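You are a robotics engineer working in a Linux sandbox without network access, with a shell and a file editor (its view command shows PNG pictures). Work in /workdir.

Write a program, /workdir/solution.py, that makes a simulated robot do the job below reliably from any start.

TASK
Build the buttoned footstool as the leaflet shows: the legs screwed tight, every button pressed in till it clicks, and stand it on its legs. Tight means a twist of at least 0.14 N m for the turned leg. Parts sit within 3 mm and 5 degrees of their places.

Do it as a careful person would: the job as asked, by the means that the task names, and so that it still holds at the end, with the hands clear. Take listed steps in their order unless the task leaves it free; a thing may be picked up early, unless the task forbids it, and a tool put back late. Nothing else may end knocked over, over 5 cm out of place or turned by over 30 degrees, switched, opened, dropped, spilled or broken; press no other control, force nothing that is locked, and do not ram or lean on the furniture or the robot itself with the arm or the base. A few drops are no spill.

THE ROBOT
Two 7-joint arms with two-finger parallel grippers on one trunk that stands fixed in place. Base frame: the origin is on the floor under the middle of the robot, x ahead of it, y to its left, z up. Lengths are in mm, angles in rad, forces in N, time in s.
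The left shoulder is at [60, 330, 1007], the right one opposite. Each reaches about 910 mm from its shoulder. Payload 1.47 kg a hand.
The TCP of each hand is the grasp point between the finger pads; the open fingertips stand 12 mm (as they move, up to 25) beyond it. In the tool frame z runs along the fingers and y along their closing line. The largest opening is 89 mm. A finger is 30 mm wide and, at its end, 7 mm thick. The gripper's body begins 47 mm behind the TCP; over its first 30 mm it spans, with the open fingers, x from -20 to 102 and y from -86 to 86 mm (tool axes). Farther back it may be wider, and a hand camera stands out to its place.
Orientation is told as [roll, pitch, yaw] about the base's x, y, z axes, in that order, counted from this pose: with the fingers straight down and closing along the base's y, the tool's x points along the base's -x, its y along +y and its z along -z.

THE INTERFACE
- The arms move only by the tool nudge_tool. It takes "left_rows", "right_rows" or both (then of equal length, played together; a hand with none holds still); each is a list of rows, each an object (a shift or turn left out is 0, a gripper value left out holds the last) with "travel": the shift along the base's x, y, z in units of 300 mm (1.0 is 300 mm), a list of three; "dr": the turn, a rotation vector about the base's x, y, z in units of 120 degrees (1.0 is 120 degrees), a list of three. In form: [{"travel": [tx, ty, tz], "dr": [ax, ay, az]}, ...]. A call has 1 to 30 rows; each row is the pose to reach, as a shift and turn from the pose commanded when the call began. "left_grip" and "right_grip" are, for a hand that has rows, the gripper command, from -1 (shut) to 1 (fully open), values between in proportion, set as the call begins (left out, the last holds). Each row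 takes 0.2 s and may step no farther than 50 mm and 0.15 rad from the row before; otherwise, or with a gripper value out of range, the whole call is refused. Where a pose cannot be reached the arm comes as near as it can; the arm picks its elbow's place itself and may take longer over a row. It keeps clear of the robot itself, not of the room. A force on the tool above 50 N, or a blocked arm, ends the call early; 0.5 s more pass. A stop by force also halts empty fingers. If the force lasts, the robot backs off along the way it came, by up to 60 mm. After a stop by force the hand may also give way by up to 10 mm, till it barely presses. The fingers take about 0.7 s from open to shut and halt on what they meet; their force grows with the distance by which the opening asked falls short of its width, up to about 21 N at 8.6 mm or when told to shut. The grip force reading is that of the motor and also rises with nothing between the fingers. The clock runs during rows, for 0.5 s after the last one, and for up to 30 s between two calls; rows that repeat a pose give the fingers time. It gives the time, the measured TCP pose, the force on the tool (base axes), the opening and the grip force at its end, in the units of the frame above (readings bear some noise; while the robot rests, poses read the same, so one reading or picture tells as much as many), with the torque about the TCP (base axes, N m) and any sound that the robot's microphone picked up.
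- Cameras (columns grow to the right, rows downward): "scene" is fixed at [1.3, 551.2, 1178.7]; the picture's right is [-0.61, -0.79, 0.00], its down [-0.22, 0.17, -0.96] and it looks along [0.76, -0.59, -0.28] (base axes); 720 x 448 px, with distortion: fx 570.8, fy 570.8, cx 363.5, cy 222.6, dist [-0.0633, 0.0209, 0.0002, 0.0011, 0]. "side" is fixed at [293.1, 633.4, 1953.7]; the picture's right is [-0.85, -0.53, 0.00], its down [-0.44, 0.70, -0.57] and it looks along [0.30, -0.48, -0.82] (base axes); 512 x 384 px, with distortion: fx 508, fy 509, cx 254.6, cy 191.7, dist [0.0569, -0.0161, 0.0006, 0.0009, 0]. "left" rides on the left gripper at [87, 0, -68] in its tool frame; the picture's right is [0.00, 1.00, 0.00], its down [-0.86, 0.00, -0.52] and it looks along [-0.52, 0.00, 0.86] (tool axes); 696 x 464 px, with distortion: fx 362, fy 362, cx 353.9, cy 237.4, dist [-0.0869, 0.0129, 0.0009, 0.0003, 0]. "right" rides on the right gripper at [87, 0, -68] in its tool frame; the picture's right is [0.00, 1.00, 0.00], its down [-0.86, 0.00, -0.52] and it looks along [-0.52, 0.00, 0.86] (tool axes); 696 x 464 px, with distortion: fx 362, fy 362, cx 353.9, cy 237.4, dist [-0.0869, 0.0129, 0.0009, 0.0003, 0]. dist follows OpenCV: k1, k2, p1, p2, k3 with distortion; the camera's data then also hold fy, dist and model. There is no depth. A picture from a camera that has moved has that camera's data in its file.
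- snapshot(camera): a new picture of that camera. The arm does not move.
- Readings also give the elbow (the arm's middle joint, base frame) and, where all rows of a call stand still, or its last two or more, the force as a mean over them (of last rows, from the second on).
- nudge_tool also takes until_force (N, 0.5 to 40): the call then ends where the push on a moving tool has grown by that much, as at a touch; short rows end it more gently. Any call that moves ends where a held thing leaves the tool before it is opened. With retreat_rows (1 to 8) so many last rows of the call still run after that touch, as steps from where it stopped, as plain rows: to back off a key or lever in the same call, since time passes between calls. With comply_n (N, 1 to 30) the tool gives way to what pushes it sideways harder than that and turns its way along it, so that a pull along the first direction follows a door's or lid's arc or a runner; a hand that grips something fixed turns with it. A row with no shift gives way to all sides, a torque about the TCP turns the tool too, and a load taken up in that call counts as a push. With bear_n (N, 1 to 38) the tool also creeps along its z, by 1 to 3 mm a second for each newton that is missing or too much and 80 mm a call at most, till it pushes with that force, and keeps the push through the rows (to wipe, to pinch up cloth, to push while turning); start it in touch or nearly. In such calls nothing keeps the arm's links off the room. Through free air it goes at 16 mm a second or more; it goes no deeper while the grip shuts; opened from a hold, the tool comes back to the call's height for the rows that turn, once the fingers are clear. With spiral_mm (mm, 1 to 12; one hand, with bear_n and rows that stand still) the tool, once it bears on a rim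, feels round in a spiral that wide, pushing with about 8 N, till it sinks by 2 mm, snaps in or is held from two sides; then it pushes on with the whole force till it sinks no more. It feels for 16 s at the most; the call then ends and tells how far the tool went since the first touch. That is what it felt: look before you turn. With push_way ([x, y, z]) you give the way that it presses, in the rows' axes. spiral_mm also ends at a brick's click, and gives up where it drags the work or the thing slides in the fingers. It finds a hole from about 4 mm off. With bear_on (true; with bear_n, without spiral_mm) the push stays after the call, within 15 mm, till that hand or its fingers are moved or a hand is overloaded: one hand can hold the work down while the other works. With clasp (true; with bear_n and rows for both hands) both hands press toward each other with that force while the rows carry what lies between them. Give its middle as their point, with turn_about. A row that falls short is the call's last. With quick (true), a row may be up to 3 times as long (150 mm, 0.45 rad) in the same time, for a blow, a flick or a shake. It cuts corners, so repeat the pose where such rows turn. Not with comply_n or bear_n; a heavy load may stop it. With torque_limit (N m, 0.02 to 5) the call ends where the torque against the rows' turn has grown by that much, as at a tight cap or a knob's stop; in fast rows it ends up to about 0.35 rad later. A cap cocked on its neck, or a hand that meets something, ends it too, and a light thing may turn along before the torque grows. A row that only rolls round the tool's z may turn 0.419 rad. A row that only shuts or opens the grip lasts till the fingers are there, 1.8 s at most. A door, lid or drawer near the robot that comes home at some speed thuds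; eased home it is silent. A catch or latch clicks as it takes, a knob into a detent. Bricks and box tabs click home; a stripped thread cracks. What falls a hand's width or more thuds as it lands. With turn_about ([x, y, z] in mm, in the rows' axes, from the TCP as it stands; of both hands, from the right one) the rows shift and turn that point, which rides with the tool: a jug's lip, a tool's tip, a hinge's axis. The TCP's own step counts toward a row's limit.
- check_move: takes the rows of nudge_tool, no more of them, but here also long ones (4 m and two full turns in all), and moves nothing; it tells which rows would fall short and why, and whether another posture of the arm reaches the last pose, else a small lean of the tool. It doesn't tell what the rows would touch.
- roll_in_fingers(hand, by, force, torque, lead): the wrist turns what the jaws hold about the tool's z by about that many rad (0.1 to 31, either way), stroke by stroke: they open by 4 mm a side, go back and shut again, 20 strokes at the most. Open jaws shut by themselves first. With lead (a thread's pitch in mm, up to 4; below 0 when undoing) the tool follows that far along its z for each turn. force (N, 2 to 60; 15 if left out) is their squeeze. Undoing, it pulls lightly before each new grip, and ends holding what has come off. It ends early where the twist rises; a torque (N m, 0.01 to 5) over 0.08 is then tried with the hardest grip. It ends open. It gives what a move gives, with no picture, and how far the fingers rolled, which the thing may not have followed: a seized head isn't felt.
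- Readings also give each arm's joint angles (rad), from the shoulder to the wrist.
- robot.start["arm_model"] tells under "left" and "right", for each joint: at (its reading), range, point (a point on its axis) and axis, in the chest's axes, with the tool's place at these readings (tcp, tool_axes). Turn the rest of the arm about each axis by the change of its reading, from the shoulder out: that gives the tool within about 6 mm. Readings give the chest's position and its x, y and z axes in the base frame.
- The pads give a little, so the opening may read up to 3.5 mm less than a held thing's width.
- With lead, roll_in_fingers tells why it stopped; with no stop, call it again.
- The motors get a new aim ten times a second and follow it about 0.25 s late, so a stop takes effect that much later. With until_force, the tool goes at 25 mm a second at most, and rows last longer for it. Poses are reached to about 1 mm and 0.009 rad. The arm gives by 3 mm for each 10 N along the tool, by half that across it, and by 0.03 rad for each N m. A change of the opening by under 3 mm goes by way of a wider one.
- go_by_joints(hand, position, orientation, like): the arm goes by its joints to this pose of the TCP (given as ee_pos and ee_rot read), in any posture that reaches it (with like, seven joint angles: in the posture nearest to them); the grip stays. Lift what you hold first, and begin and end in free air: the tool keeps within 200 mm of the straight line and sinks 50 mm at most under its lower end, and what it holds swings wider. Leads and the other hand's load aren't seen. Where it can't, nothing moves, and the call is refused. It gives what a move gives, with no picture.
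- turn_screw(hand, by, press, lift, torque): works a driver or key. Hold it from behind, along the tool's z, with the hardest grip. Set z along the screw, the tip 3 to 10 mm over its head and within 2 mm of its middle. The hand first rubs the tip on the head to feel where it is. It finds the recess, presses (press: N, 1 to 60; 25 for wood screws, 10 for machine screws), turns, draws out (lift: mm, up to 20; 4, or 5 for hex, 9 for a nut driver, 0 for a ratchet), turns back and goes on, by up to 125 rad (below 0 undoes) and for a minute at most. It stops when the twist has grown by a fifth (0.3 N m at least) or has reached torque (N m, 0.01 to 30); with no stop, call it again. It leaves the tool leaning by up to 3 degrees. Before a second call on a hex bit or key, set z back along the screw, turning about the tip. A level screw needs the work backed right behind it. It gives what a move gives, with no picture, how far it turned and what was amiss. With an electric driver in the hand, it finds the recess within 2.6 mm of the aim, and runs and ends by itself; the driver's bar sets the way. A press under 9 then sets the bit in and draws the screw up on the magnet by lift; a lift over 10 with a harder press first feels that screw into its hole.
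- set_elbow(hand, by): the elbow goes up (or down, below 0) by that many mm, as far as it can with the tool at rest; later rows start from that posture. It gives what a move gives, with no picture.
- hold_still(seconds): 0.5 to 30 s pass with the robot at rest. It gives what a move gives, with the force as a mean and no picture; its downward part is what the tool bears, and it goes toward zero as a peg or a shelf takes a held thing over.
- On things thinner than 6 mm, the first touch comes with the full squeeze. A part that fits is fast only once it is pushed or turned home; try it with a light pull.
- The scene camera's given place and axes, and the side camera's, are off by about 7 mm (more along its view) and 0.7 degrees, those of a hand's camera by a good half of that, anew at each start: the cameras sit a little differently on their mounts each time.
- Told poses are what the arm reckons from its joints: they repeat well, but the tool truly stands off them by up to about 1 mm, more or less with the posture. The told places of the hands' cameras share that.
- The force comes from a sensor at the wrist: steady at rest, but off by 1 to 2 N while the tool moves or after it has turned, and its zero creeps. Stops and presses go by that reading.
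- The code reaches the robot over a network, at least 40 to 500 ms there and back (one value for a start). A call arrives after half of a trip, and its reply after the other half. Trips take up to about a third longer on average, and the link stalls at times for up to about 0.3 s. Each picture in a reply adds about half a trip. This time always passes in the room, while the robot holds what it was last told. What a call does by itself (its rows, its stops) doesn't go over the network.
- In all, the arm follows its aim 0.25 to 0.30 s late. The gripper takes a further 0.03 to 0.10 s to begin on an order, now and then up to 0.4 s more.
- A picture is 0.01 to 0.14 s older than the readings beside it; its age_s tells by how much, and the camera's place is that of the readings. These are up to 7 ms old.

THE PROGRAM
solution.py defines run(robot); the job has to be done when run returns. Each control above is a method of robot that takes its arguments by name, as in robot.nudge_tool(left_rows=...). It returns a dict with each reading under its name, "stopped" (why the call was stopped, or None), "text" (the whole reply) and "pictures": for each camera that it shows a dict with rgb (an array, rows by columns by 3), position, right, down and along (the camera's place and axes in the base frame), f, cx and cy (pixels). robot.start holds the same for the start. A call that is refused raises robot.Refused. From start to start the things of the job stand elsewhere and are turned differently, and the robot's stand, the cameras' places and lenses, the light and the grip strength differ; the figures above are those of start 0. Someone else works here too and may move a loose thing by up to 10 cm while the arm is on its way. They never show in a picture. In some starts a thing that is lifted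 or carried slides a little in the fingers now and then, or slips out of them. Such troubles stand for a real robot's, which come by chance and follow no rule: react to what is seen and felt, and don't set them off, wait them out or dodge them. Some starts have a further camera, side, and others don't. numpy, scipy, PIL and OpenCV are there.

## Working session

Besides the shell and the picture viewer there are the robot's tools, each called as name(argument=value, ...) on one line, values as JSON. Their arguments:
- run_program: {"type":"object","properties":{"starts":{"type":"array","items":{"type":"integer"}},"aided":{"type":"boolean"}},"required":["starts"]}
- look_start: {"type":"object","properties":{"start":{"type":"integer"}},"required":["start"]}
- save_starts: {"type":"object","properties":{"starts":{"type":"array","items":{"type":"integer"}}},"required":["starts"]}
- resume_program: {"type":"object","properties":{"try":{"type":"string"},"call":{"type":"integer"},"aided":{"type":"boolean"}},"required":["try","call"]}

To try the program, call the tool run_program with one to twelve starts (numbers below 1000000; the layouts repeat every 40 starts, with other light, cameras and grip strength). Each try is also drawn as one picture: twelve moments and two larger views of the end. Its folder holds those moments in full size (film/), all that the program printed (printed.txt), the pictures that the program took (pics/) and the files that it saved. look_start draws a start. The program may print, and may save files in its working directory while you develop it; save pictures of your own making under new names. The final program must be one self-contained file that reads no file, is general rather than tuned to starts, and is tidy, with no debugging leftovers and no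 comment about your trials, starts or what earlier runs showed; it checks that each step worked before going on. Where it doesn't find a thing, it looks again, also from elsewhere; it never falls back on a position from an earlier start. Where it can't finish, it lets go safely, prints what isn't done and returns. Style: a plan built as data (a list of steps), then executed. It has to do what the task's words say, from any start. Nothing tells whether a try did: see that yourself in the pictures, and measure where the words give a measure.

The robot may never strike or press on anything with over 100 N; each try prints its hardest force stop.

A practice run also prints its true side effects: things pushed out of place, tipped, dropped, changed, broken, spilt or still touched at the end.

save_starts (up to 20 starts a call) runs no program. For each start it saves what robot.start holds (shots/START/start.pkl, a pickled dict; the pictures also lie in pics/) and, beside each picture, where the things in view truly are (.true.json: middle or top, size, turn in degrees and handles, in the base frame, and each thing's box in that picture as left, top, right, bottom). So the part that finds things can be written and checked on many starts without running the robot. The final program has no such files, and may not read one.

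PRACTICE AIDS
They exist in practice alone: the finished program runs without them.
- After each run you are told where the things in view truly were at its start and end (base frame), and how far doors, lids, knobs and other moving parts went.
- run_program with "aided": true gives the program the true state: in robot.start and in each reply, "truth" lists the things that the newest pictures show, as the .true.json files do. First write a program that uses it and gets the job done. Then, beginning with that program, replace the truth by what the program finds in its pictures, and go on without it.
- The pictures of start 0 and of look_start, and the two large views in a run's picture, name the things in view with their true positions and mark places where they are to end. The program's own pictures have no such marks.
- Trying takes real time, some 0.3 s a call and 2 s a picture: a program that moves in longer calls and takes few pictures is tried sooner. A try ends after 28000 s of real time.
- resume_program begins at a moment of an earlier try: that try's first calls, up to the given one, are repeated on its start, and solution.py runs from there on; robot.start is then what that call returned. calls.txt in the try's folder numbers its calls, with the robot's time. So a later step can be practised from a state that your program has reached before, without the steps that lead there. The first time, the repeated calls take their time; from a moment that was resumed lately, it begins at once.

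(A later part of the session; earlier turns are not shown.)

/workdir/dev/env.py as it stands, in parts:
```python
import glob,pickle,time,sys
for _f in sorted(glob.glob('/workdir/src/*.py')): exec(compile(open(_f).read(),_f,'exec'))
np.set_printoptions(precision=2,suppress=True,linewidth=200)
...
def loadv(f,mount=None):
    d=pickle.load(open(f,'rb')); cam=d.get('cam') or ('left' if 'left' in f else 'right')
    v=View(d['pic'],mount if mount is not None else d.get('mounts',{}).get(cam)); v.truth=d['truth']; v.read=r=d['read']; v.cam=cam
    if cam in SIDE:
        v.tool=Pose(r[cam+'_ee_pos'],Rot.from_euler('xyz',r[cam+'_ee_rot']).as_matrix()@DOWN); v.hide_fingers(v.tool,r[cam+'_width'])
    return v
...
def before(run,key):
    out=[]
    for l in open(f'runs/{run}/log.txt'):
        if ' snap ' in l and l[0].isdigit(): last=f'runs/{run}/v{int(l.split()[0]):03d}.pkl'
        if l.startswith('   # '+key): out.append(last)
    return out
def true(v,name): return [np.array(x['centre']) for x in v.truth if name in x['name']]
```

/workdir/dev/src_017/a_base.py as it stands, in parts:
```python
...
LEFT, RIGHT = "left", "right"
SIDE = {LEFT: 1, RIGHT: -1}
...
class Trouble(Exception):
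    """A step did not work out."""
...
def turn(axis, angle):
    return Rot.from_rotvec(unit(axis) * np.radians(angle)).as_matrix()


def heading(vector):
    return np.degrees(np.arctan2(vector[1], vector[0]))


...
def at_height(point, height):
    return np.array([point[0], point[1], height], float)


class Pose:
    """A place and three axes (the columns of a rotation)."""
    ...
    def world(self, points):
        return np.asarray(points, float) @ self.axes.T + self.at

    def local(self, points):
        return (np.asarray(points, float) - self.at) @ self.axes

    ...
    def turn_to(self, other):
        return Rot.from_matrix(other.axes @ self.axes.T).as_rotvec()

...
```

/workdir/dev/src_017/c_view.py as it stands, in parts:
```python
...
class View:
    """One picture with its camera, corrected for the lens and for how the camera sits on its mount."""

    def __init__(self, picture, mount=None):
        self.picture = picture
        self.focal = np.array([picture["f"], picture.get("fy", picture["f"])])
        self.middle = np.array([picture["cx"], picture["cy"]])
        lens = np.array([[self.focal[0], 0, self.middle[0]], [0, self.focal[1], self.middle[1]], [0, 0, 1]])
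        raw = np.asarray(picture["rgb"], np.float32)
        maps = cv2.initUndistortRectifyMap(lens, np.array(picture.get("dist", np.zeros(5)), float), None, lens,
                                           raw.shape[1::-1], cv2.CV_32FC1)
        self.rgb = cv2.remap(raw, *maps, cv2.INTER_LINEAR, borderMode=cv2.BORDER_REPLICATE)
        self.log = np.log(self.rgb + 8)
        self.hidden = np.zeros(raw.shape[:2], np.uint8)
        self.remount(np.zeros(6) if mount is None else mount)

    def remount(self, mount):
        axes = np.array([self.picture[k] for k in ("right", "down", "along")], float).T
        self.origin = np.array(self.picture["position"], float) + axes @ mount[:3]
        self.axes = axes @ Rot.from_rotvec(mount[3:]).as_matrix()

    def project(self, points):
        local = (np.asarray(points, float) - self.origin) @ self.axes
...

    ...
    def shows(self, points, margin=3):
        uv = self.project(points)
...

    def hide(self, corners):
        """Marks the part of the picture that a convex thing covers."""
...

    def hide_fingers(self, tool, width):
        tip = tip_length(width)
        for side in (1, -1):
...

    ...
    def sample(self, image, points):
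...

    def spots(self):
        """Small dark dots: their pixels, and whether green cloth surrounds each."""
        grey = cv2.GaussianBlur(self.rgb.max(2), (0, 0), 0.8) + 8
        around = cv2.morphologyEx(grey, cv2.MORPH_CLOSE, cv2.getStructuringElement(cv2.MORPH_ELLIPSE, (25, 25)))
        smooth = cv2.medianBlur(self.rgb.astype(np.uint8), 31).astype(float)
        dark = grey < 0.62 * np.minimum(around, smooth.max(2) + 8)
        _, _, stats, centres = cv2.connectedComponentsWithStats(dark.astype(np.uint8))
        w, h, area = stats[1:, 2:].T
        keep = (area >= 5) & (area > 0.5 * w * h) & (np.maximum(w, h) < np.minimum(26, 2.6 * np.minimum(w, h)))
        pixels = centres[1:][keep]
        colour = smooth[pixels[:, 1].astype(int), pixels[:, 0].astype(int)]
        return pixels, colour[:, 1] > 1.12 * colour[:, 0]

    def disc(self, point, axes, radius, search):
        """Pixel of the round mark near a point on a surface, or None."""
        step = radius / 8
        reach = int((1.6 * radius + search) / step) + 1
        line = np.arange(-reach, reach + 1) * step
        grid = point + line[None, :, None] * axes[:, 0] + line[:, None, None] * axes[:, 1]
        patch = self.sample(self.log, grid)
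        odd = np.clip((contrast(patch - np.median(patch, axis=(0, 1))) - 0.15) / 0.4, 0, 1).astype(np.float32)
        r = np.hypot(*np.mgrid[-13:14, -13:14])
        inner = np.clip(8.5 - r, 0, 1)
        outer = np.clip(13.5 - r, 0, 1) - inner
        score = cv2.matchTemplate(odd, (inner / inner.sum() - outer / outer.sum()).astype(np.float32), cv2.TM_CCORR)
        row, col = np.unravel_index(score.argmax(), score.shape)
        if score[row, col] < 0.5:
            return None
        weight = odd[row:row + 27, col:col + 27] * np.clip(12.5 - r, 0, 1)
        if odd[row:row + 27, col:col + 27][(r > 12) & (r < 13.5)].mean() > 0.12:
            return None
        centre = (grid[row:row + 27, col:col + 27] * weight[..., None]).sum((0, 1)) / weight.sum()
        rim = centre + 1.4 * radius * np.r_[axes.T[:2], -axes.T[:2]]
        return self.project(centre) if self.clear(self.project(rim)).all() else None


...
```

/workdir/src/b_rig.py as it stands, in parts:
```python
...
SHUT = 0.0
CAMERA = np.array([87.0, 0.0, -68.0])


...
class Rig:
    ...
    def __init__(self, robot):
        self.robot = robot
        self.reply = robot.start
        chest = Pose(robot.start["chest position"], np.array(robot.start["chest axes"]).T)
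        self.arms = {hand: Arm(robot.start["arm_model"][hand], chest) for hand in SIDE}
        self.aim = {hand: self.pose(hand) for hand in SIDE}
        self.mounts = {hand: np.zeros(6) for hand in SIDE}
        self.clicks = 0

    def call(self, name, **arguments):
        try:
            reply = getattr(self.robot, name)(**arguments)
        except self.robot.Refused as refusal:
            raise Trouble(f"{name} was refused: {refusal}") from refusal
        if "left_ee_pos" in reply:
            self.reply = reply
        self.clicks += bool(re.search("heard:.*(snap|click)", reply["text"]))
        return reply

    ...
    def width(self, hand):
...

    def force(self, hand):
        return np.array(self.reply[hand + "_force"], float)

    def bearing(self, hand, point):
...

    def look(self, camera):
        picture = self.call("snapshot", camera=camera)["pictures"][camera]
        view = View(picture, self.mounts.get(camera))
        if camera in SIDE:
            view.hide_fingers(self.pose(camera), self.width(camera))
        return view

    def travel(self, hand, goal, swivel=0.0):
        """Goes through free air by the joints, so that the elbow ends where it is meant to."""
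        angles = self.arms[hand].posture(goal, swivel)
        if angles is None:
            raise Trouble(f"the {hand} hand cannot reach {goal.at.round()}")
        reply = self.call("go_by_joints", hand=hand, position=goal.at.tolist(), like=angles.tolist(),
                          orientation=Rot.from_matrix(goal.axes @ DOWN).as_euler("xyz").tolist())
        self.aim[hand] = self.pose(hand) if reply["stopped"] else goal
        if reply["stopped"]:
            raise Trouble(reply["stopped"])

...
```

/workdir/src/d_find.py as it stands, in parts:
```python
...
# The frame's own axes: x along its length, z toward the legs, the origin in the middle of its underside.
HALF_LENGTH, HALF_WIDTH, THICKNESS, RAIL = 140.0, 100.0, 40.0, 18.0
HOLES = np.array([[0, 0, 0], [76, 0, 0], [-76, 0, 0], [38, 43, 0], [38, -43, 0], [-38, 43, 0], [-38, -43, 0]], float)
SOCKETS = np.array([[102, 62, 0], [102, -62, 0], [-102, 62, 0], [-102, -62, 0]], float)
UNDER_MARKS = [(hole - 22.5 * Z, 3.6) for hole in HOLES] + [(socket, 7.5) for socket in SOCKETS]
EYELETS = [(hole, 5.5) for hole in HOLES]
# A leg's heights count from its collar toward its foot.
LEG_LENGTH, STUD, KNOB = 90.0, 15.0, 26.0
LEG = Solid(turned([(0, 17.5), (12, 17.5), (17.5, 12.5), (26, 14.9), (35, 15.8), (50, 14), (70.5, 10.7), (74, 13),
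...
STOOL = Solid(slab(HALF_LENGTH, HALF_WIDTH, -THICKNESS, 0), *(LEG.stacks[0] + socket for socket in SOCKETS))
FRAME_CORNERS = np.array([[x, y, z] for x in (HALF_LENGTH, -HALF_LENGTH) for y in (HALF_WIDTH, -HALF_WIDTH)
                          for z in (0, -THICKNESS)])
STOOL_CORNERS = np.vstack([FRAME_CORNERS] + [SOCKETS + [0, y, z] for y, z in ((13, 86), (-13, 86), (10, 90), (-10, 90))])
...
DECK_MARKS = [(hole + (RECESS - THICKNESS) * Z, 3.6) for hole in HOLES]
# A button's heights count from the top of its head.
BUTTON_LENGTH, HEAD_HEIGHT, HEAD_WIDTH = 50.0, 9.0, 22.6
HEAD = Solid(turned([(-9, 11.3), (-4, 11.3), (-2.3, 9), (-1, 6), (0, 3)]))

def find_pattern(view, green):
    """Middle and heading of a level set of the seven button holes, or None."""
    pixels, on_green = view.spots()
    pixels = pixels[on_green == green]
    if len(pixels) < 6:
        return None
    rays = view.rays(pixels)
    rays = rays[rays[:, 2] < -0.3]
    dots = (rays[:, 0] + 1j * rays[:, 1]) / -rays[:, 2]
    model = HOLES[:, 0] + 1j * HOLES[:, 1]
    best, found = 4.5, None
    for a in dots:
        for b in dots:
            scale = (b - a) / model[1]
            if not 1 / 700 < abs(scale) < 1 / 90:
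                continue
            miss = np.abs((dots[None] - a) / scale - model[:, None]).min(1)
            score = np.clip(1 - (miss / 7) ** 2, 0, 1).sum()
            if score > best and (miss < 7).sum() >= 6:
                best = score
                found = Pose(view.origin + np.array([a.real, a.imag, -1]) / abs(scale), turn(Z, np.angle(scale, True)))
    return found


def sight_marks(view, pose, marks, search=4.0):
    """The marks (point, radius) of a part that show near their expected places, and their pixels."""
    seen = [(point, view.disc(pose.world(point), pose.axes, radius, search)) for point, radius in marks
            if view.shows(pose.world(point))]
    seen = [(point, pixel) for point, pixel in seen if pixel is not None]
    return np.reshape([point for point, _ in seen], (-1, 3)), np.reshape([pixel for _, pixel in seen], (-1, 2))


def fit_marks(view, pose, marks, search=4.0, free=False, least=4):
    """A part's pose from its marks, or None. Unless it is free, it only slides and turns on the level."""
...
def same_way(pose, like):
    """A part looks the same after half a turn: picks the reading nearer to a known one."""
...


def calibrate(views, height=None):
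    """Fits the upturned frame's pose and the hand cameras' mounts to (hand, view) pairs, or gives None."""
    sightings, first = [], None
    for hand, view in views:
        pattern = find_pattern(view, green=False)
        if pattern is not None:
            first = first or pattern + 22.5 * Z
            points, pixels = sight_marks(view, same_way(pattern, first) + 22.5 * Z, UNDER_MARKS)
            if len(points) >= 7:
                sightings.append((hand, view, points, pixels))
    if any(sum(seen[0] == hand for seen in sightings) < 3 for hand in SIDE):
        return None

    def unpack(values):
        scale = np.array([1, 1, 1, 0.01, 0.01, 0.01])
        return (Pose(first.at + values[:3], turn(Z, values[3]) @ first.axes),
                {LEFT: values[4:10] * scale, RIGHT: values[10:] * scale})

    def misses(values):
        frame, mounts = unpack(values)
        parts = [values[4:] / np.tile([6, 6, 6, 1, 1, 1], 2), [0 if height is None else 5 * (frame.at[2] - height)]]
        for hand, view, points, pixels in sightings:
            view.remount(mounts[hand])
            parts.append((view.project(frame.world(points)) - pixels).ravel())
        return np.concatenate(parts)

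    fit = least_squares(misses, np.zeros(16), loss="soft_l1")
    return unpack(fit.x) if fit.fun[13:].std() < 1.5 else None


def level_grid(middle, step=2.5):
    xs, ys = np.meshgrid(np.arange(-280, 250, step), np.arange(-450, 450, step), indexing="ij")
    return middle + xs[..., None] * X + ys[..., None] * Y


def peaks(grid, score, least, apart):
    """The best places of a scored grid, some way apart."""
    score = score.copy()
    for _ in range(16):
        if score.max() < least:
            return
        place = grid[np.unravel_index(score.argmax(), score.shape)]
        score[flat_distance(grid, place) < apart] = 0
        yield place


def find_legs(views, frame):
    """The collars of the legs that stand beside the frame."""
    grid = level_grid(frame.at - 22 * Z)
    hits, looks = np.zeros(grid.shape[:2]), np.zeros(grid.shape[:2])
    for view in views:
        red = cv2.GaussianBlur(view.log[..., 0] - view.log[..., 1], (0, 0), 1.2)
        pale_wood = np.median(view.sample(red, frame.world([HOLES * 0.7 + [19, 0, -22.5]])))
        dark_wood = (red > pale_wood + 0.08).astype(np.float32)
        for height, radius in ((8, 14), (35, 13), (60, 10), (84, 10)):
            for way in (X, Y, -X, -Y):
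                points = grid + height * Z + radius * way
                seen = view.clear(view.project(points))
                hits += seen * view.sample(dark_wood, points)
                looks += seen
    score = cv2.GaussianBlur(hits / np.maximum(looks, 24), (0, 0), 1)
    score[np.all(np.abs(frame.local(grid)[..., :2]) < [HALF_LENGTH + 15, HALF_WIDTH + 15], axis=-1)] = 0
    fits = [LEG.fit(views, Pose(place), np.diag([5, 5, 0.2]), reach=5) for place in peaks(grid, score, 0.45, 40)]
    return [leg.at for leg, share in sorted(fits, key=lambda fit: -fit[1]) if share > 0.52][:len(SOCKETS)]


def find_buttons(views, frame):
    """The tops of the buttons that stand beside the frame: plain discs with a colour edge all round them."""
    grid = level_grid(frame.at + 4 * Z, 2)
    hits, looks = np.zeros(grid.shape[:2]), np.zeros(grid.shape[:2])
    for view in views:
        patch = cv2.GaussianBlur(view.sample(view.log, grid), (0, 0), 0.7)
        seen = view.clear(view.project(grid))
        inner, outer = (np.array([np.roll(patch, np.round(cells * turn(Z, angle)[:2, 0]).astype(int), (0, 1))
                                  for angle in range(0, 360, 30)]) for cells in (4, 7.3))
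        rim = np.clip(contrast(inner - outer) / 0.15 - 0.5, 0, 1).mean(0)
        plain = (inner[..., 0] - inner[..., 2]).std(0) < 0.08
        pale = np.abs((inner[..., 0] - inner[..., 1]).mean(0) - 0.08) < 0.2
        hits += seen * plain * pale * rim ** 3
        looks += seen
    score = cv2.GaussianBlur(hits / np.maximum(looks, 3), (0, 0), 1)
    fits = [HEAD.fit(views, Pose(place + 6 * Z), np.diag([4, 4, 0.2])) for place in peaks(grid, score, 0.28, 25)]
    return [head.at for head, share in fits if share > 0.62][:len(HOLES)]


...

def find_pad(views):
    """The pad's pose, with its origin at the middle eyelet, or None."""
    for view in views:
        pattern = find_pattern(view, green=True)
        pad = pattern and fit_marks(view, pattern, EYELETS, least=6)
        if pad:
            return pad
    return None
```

```bash
cd /workdir && cat > dev/ed.py <<'EOF'
def sub(path, old, new):
    s=open(path).read(); assert s.count(old)==1,(path,old[:60],s.count(old)); open(path,'w').write(s.replace(old,new))
def between(path,a,b,new):
    s=open(path).read(); assert s.count(a)==1,(a,s.count(a)); i=s.index(a); j=s.index(b,i+1) if b else len(s); open(path,'w').write(s[:i]+new+s[j:])
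A,B,C,D,E,F=['/workdir/src/'+n+'.py' for n in 'a_base b_rig c_view d_find e_job f_plan'.split()]
EOF
python3 - <<'EOF'
exec(open('/workdir/dev/ed.py').read())
sub(B,'''        self.clicks = 0
''','''        self.tints = dict.fromkeys(SIDE, 0.2)
        self.clicked = False
''')
sub(B,'self.clicks += bool','self.clicked |= bool')
sub(B,'''    def force(self, hand):
        return np.array(self.reply[hand + "_force"], float)
''','''    def holds(self, hand):
        return self.reply[hand + "_grip_force"] > 5 and self.width(hand) > 2
''')
between(B,'    def look(self, camera):','    def travel(','''    def look(self, hand):
        view = View(self.call("snapshot", camera=hand)["pictures"][hand], hand, self.mounts[hand], self.tints[hand])
        view.hide_fingers(self.pose(hand), self.width(hand))
        return view

''')
sub(B,'CAMERA = np.array([87.0, 0.0, -68.0])\n','')

sub(C,'''    """One picture with its camera, corrected for the lens and for how the camera sits on its mount."""

    def __init__(self, picture, mount=None):
        self.picture = picture
''','''    """One picture from a hand, corrected for the lens, the colour cast and how the camera sits on its mount."""

    def __init__(self, picture, hand, mount, tint):
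        self.picture, self.hand, self.tint = picture, hand, tint
''')
sub(C,'self.remount(np.zeros(6) if mount is None else mount)','self.remount(mount)')
between(C,'    def spots(self):','    def disc(','''    def redness(self):
        """How much redder than the frame's pale wood each pixel is."""
        return cv2.GaussianBlur(self.log[..., 0] - self.log[..., 1], (0, 0), 1.2) - self.tint

    def cloth(self):
        return (self.redness() < -0.33).astype(np.uint8)

    def bores(self):
        """Pixels of the small dark dots that are not on cloth."""
        grey = cv2.GaussianBlur(self.rgb.max(2), (0, 0), 0.8) + 8
        around = cv2.morphologyEx(grey, cv2.MORPH_CLOSE, cv2.getStructuringElement(cv2.MORPH_ELLIPSE, (25, 25)))
        dark = grey < 0.62 * np.minimum(around, cv2.medianBlur(self.rgb.astype(np.uint8), 31).max(2) + 8.0)
        _, _, stats, centres = cv2.connectedComponentsWithStats(dark * (1 - cv2.medianBlur(self.cloth(), 31)))
        w, h, area = stats[1:, 2:].T
        return centres[1:][(area >= 5) & (area > 0.5 * w * h) & (np.maximum(w, h) < np.minimum(26, 2.6 * np.minimum(w, h)))]

    def cloth_gaps(self):
        """Pixels of the round things that cloth surrounds: eyelets and button heads."""
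        _, _, stats, centres = cv2.connectedComponentsWithStats(1 - cv2.medianBlur(self.cloth(), 3))
        w, h, area = stats[1:, 2:].T
        return centres[1:][(area >= 40) & (area > 0.55 * w * h) & (np.maximum(w, h) < np.minimum(80, 2 * np.minimum(w, h)))]

''')

between(D,'def find_pattern(','def sight_marks(','''def find_pattern(view, pixels):
    """Middle and heading of a level set of the seven button holes among some pixels, or None."""
    rays = view.rays(pixels)
    rays = rays[rays[:, 2] < -0.3]
    dots = (rays[:, 0] + 1j * rays[:, 1]) / -rays[:, 2]
    model = HOLES[:, 0] + 1j * HOLES[:, 1]
    best, found = 4.5, None
    for a in dots:
        for b in dots:
            scale = (b - a) / model[1]
            if not 1 / 450 < abs(scale) < 1 / 90:
                continue
            miss = np.abs((dots[None] - a) / scale - model[:, None])
            near = miss.min(1) < 7
            score = np.sum(1 - (miss.min(1)[near] / 7) ** 2)
            if score > best and near.sum() >= 6:
                scale, middle = np.polyfit(model[near], dots[miss.argmin(1)[near]], 1)
                best, found = score, Pose(view.origin + np.array([middle.real, middle.imag, -1]) / abs(scale),
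                                          turn(Z, np.angle(scale, True)))
    return found


''')
between(D,'def calibrate(','def level_grid(','''def calibrate(views, height=None):
    """Fits the upturned frame's pose and each hand camera's mount and colour cast to pictures of the frame."""
    sightings, first = [], None
    for view in views:
        pattern = find_pattern(view, view.bores())
        if pattern is not None:
            first = first or pattern + DECK_DEPTH * Z
            points, pixels = sight_marks(view, same_way(pattern, first) + DECK_DEPTH * Z, UNDER_MARKS)
            if len(points) >= 7:
                sightings.append((view, points, pixels))
    if any(sum(view.hand == hand for view, *_ in sightings) < 3 for hand in SIDE):
        raise Trouble("the frame was not found")

    def unpack(values):
        scale = np.array([1, 1, 1, 0.01, 0.01, 0.01])
        return (Pose(first.at + values[:3], turn(Z, values[3]) @ first.axes),
                {LEFT: values[4:10] * scale, RIGHT: values[10:] * scale})

    def misses(values):
        frame, mounts = unpack(values)
        parts = [values[4:] / np.tile([6, 6, 6, 1, 1, 1], 2), [0 if height is None else 5 * (frame.at[2] - height)]]
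        for view, points, pixels in sightings:
            view.remount(mounts[view.hand])
            parts.append((view.project(frame.world(points)) - pixels).ravel())
        return np.concatenate(parts)

    fit = least_squares(misses, np.zeros(16), loss="soft_l1")
    if fit.fun[13:].std() > 1.5:
        raise Trouble("the pictures of the frame do not agree")
    frame, mounts = unpack(fit.x)
    deck = frame.world([HOLES * 0.7 + [19, 0, -DECK_DEPTH]])
    return frame, mounts, {hand: np.median([view.sample(view.redness(), deck) + view.tint
                                            for view, *_ in sightings if view.hand == hand]) for hand in SIDE}


def find_frame(views, last, floor):
    """The pose of the frame, upturned or on its legs, from the first view that shows its holes; or None."""
    for view in views:
        guesses = [last] if abs(last.axes[2, 2]) > 0.9999 else []
        pattern = find_pattern(view, view.bores())
        if pattern is not None:
            height, roll = (THICKNESS, 0) if pattern.at[2] < floor + 0.75 * LEG_LENGTH else (LEG_LENGTH, 180)
            guesses.insert(0, same_way(Pose(at_height(pattern.at, floor + height), pattern.axes @ turn(X, roll)), last))
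        for guess in guesses:
            pose = fit_marks(view, guess, UNDER_MARKS if guess.axes[2, 2] > 0 else DECK_MARKS, search=6)
            if pose is not None:
                log('frame', pose.at, 'moved', pose.at - last.at, np.degrees(last.turn_to(pose)))
                return pose
    return None


def find_frame_on_side(views, last, floor):
    """The pose of the stool where it lies on a long side, its legs toward the robot; or None."""
    fits = []
    for roll in (90, 106):
        pose = Pose(last.at, turn(Z, heading(last.axes[:, 0])) @ turn(X, -roll))
        pose += (floor - pose.world(STOOL_CORNERS)[:, 2].min()) * Z
        fits += [STOOL.fit(views[::2], pose + ahead * X, [15 * X, 15 * Y], [0.1 * Z], reach=15)
                 for ahead in range(-100, 101, 20)]
    pose, share = STOOL.fit(views, max(fits, key=lambda fit: fit[1])[0], [5 * X, 5 * Y], [0.05 * Z], reach=8)
    log('on side', pose.at, pose.axes[:, 2], share)
    return pose if share > 0.6 else None


''')
between(D,'def level_grid(','def peaks(','''def level_grid(board, height, step):
    """Points all over the work place, some way above the board."""
    xs, ys = np.meshgrid(np.arange(-280, 250, step), np.arange(-450, 450, step), indexing="ij")
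    return board.at + xs[..., None] * X + ys[..., None] * Y + height * Z


''')
between(D,'def find_legs(','        for height, radius in ((8, 14)','''def find_legs(views, board):
    """The collars of the legs that stand in their rack."""
    grid = level_grid(board, RACKED_LEG, 2.5)
    hits, looks = np.zeros(grid.shape[:2]), np.zeros(grid.shape[:2])
    for view in views:
        dark_wood = (view.redness() > 0.08).astype(np.float32)
''')
sub(D,'''    score[np.all(np.abs(frame.local(grid)[..., :2]) < [HALF_LENGTH + 15, HALF_WIDTH + 15], axis=-1)] = 0
''','')
sub(D,'''def find_buttons(views, frame):
    """The tops of the buttons that stand beside the frame: plain discs with a colour edge all round them."""
    grid = level_grid(frame.at + 4 * Z, 2)
''','''def find_buttons(views, board):
    """The tops of the buttons that stand in their rack: plain discs with a colour edge all round them."""
    grid = level_grid(board, RACKED_BUTTON - 6, 2)
''')
between(D,'def find_pad(',None,'''def find_pad(views, last):
    """The pad's pose from the first view that shows its eyelets or the buttons in them, or None."""
    for view in views:
        pattern = find_pattern(view, view.cloth_gaps())
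        if pattern is not None:
            return same_way(fit_marks(view, pattern, EYELETS, search=8, free=True, least=6) or pattern, last)
    return None


''')
sub(D,'HALF_LENGTH, HALF_WIDTH, THICKNESS, RAIL = 140.0, 100.0, 40.0, 18.0','HALF_LENGTH, HALF_WIDTH, THICKNESS, RAIL, DECK_DEPTH = 140.0, 100.0, 40.0, 18.0, 22.5')
sub(D,'(hole - 22.5 * Z, 3.6)','(hole - DECK_DEPTH * Z, 3.6)')
sub(D,'LEG_LENGTH, STUD, KNOB = 90.0, 15.0, 26.0','LEG_LENGTH, STUD, KNOB, RACKED_LEG = 90.0, 15.0, 26.0, 18.0')
sub(D,'BUTTON_LENGTH, HEAD_HEIGHT, HEAD_WIDTH = 50.0, 9.0, 22.6','BUTTON_LENGTH, HEAD_HEIGHT, HEAD_WIDTH, RACKED_BUTTON = 50.0, 9.0, 22.6, 50.0')
sub('/workdir/dev/env.py',"v=View(d['pic'],mount if mount is not None else d.get('mounts',{}).get(cam))","v=View(d['pic'],cam,mount if mount is not None else d.get('mounts',{}).get(cam,np.zeros(6)),d.get('tints',{}).get(cam,0.2))")
EOF
cat > dev/t12.py <<'EOF'
exec(open('dev/env.py').read())
log=lambda *a:0
for s in range(1,13):
    run=f'017_start{s}'
    fs=sorted(glob.glob(f'runs/{run}/v*.pkl'))
    views=[loadv(f,np.zeros(6)) for f in fs[:10]]
    t=time.time()
    frame,mounts,tints=calibrate(views,809)
    for v in views: v.remount(mounts[v.hand]); v.tint=tints[v.hand]
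    board=frame+-40*Z
    pads=[find_pad([v],Pose(Z)) for v in views]
    for v in views: v.hide(frame.world(FRAME_CORNERS))
    legs,buttons=find_legs(views,board),find_buttons(views,board)
    tp=[x for v in views for x in true(v,'pad')][0]
    g=[np.median(v.sample(v.redness(),tp+[[[19,10,18],[-19,10,18],[50,20,18]]])) for v in views if v.shows(tp,60)]
    print(s,np.array(list(tints.values())),len(legs),len(buttons),'green',np.array([min(g),max(g)]),sum(p is not None for p in pads),np.abs([p.at-tp-18*Z for p in pads if p]).max(0),round(time.time()-t,1),end=' ')
    for f in before(run,'laid')[:1]:
        v=loadv(f,mounts[RIGHT]); v.tint=tints[RIGHT]; p=find_pad([v],Pose(Z)); print(p and (p.at-true(v,'pad')[0],p.axes[:,2]),end='')
    print()
EOF
python3 dev/t12.py
```

```text
1 [0.22 0.25] 4 7 green [-0.57 -0.34] 1 [0.2  0.17 0.06] 4.3 
2 [0.22 0.2 ] 4 7 green [-0.57 -0.37] 1 [0.57 0.51 1.14] 4.1 (array([ 0.28,  1.26, 17.16]), array([ 0.08, -0.  ,  1.  ]))
3 [0.22 0.2 ] 4 7 green [-0.58 -0.37] 1 [0.92 0.61 1.23] 4.4 (array([-0.96,  0.8 , 17.  ]), array([0., 0., 1.]))
4 [0.28 0.24] 4 7 green [-0.57 -0.35] 1 [0.24 0.67 0.79] 4.1 (array([ 0.39, -0.75, 17.28]), array([0., 0., 1.]))
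5 [0.25 0.2 ] 4 7 green [-0.58 -0.37] 1 [0.23 0.44 1.48] 4.0 
6 [0.2  0.19] 4 7 green [-0.6  -0.38] 1 [0.82 0.79 1.12] 4.4 (array([ 0.95,  0.58, 16.87]), array([ 0., -0.,  1.]))
7 [0.22 0.2 ] 4 7 green [-0.6  -0.35] 1 [0.54 0.48 0.22] 4.3 (array([ 0.3 , -0.09, 17.19]), array([-0., -0.,  1.]))
8 [0.26 0.21] 4 7 green [-0.57 -0.14] 1 [0.49 0.04 0.52] 4.2 (array([ 1.77, -0.51, 16.67]), array([ 0.08, -0.  ,  1.  ]))
9 [0.26 0.16] 4 7 green [-0.57 -0.14] 1 [0.1  0.04 0.59] 4.3 
10 [0.26 0.21] 4 7 green [-0.59 -0.36] 1 [0.6  0.45 0.45] 4.3 (array([-0.88, -0.61, 17.19]), array([0., 0., 1.]))
11 [0.2  0.18] 4 7 green [-0.59 -0.36] 1 [0.81 0.79 0.19] 4.5 (array([ 0.51,  0.98, 16.71]), array([ 0.  , -0.01,  1.  ]))
12 [0.18 0.21] 4 7 green [-0.55 -0.12] 1 [1.24 0.58 0.47] 4.5 (array([ 0.64,  0.05, 17.71]), array([ 0., -0.,  1.]))
```

```bash
cd /workdir && sed -i 's/self.redness() < -0.33/self.redness() < -0.28/' src/c_view.py && cat > dev/t13.py <<'EOF'
exec(open('dev/env.py').read())
fs=sorted(glob.glob(f'runs/017_start1/v*.pkl'))
ims=[]
for f in fs[:10]+sorted(glob.glob(f'runs/017_start7/v*.pkl'))[-3:-1]:
    v=loadv(f); v.tint=0.23
    im=v.rgb[...,::-1].astype(np.uint8).copy()
    cs=cv2.findContours(cv2.medianBlur(v.cloth(),3),cv2.RETR_LIST,cv2.CHAIN_APPROX_NONE)[0]
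    cv2.drawContours(im,cs,-1,(0,0,255),1)
    for p in v.cloth_gaps(): cv2.circle(im,tuple(p.astype(int)),4,(255,0,255),-1)
    ims.append(cv2.resize(im,None,fx=.5,fy=.5,interpolation=cv2.INTER_AREA))
cv2.imwrite('my/cloth.png',np.vstack([np.hstack(ims[i:i+4]) for i in (0,4,8)]))
EOF
python3 dev/t13.py
```

```text
(no output)
```

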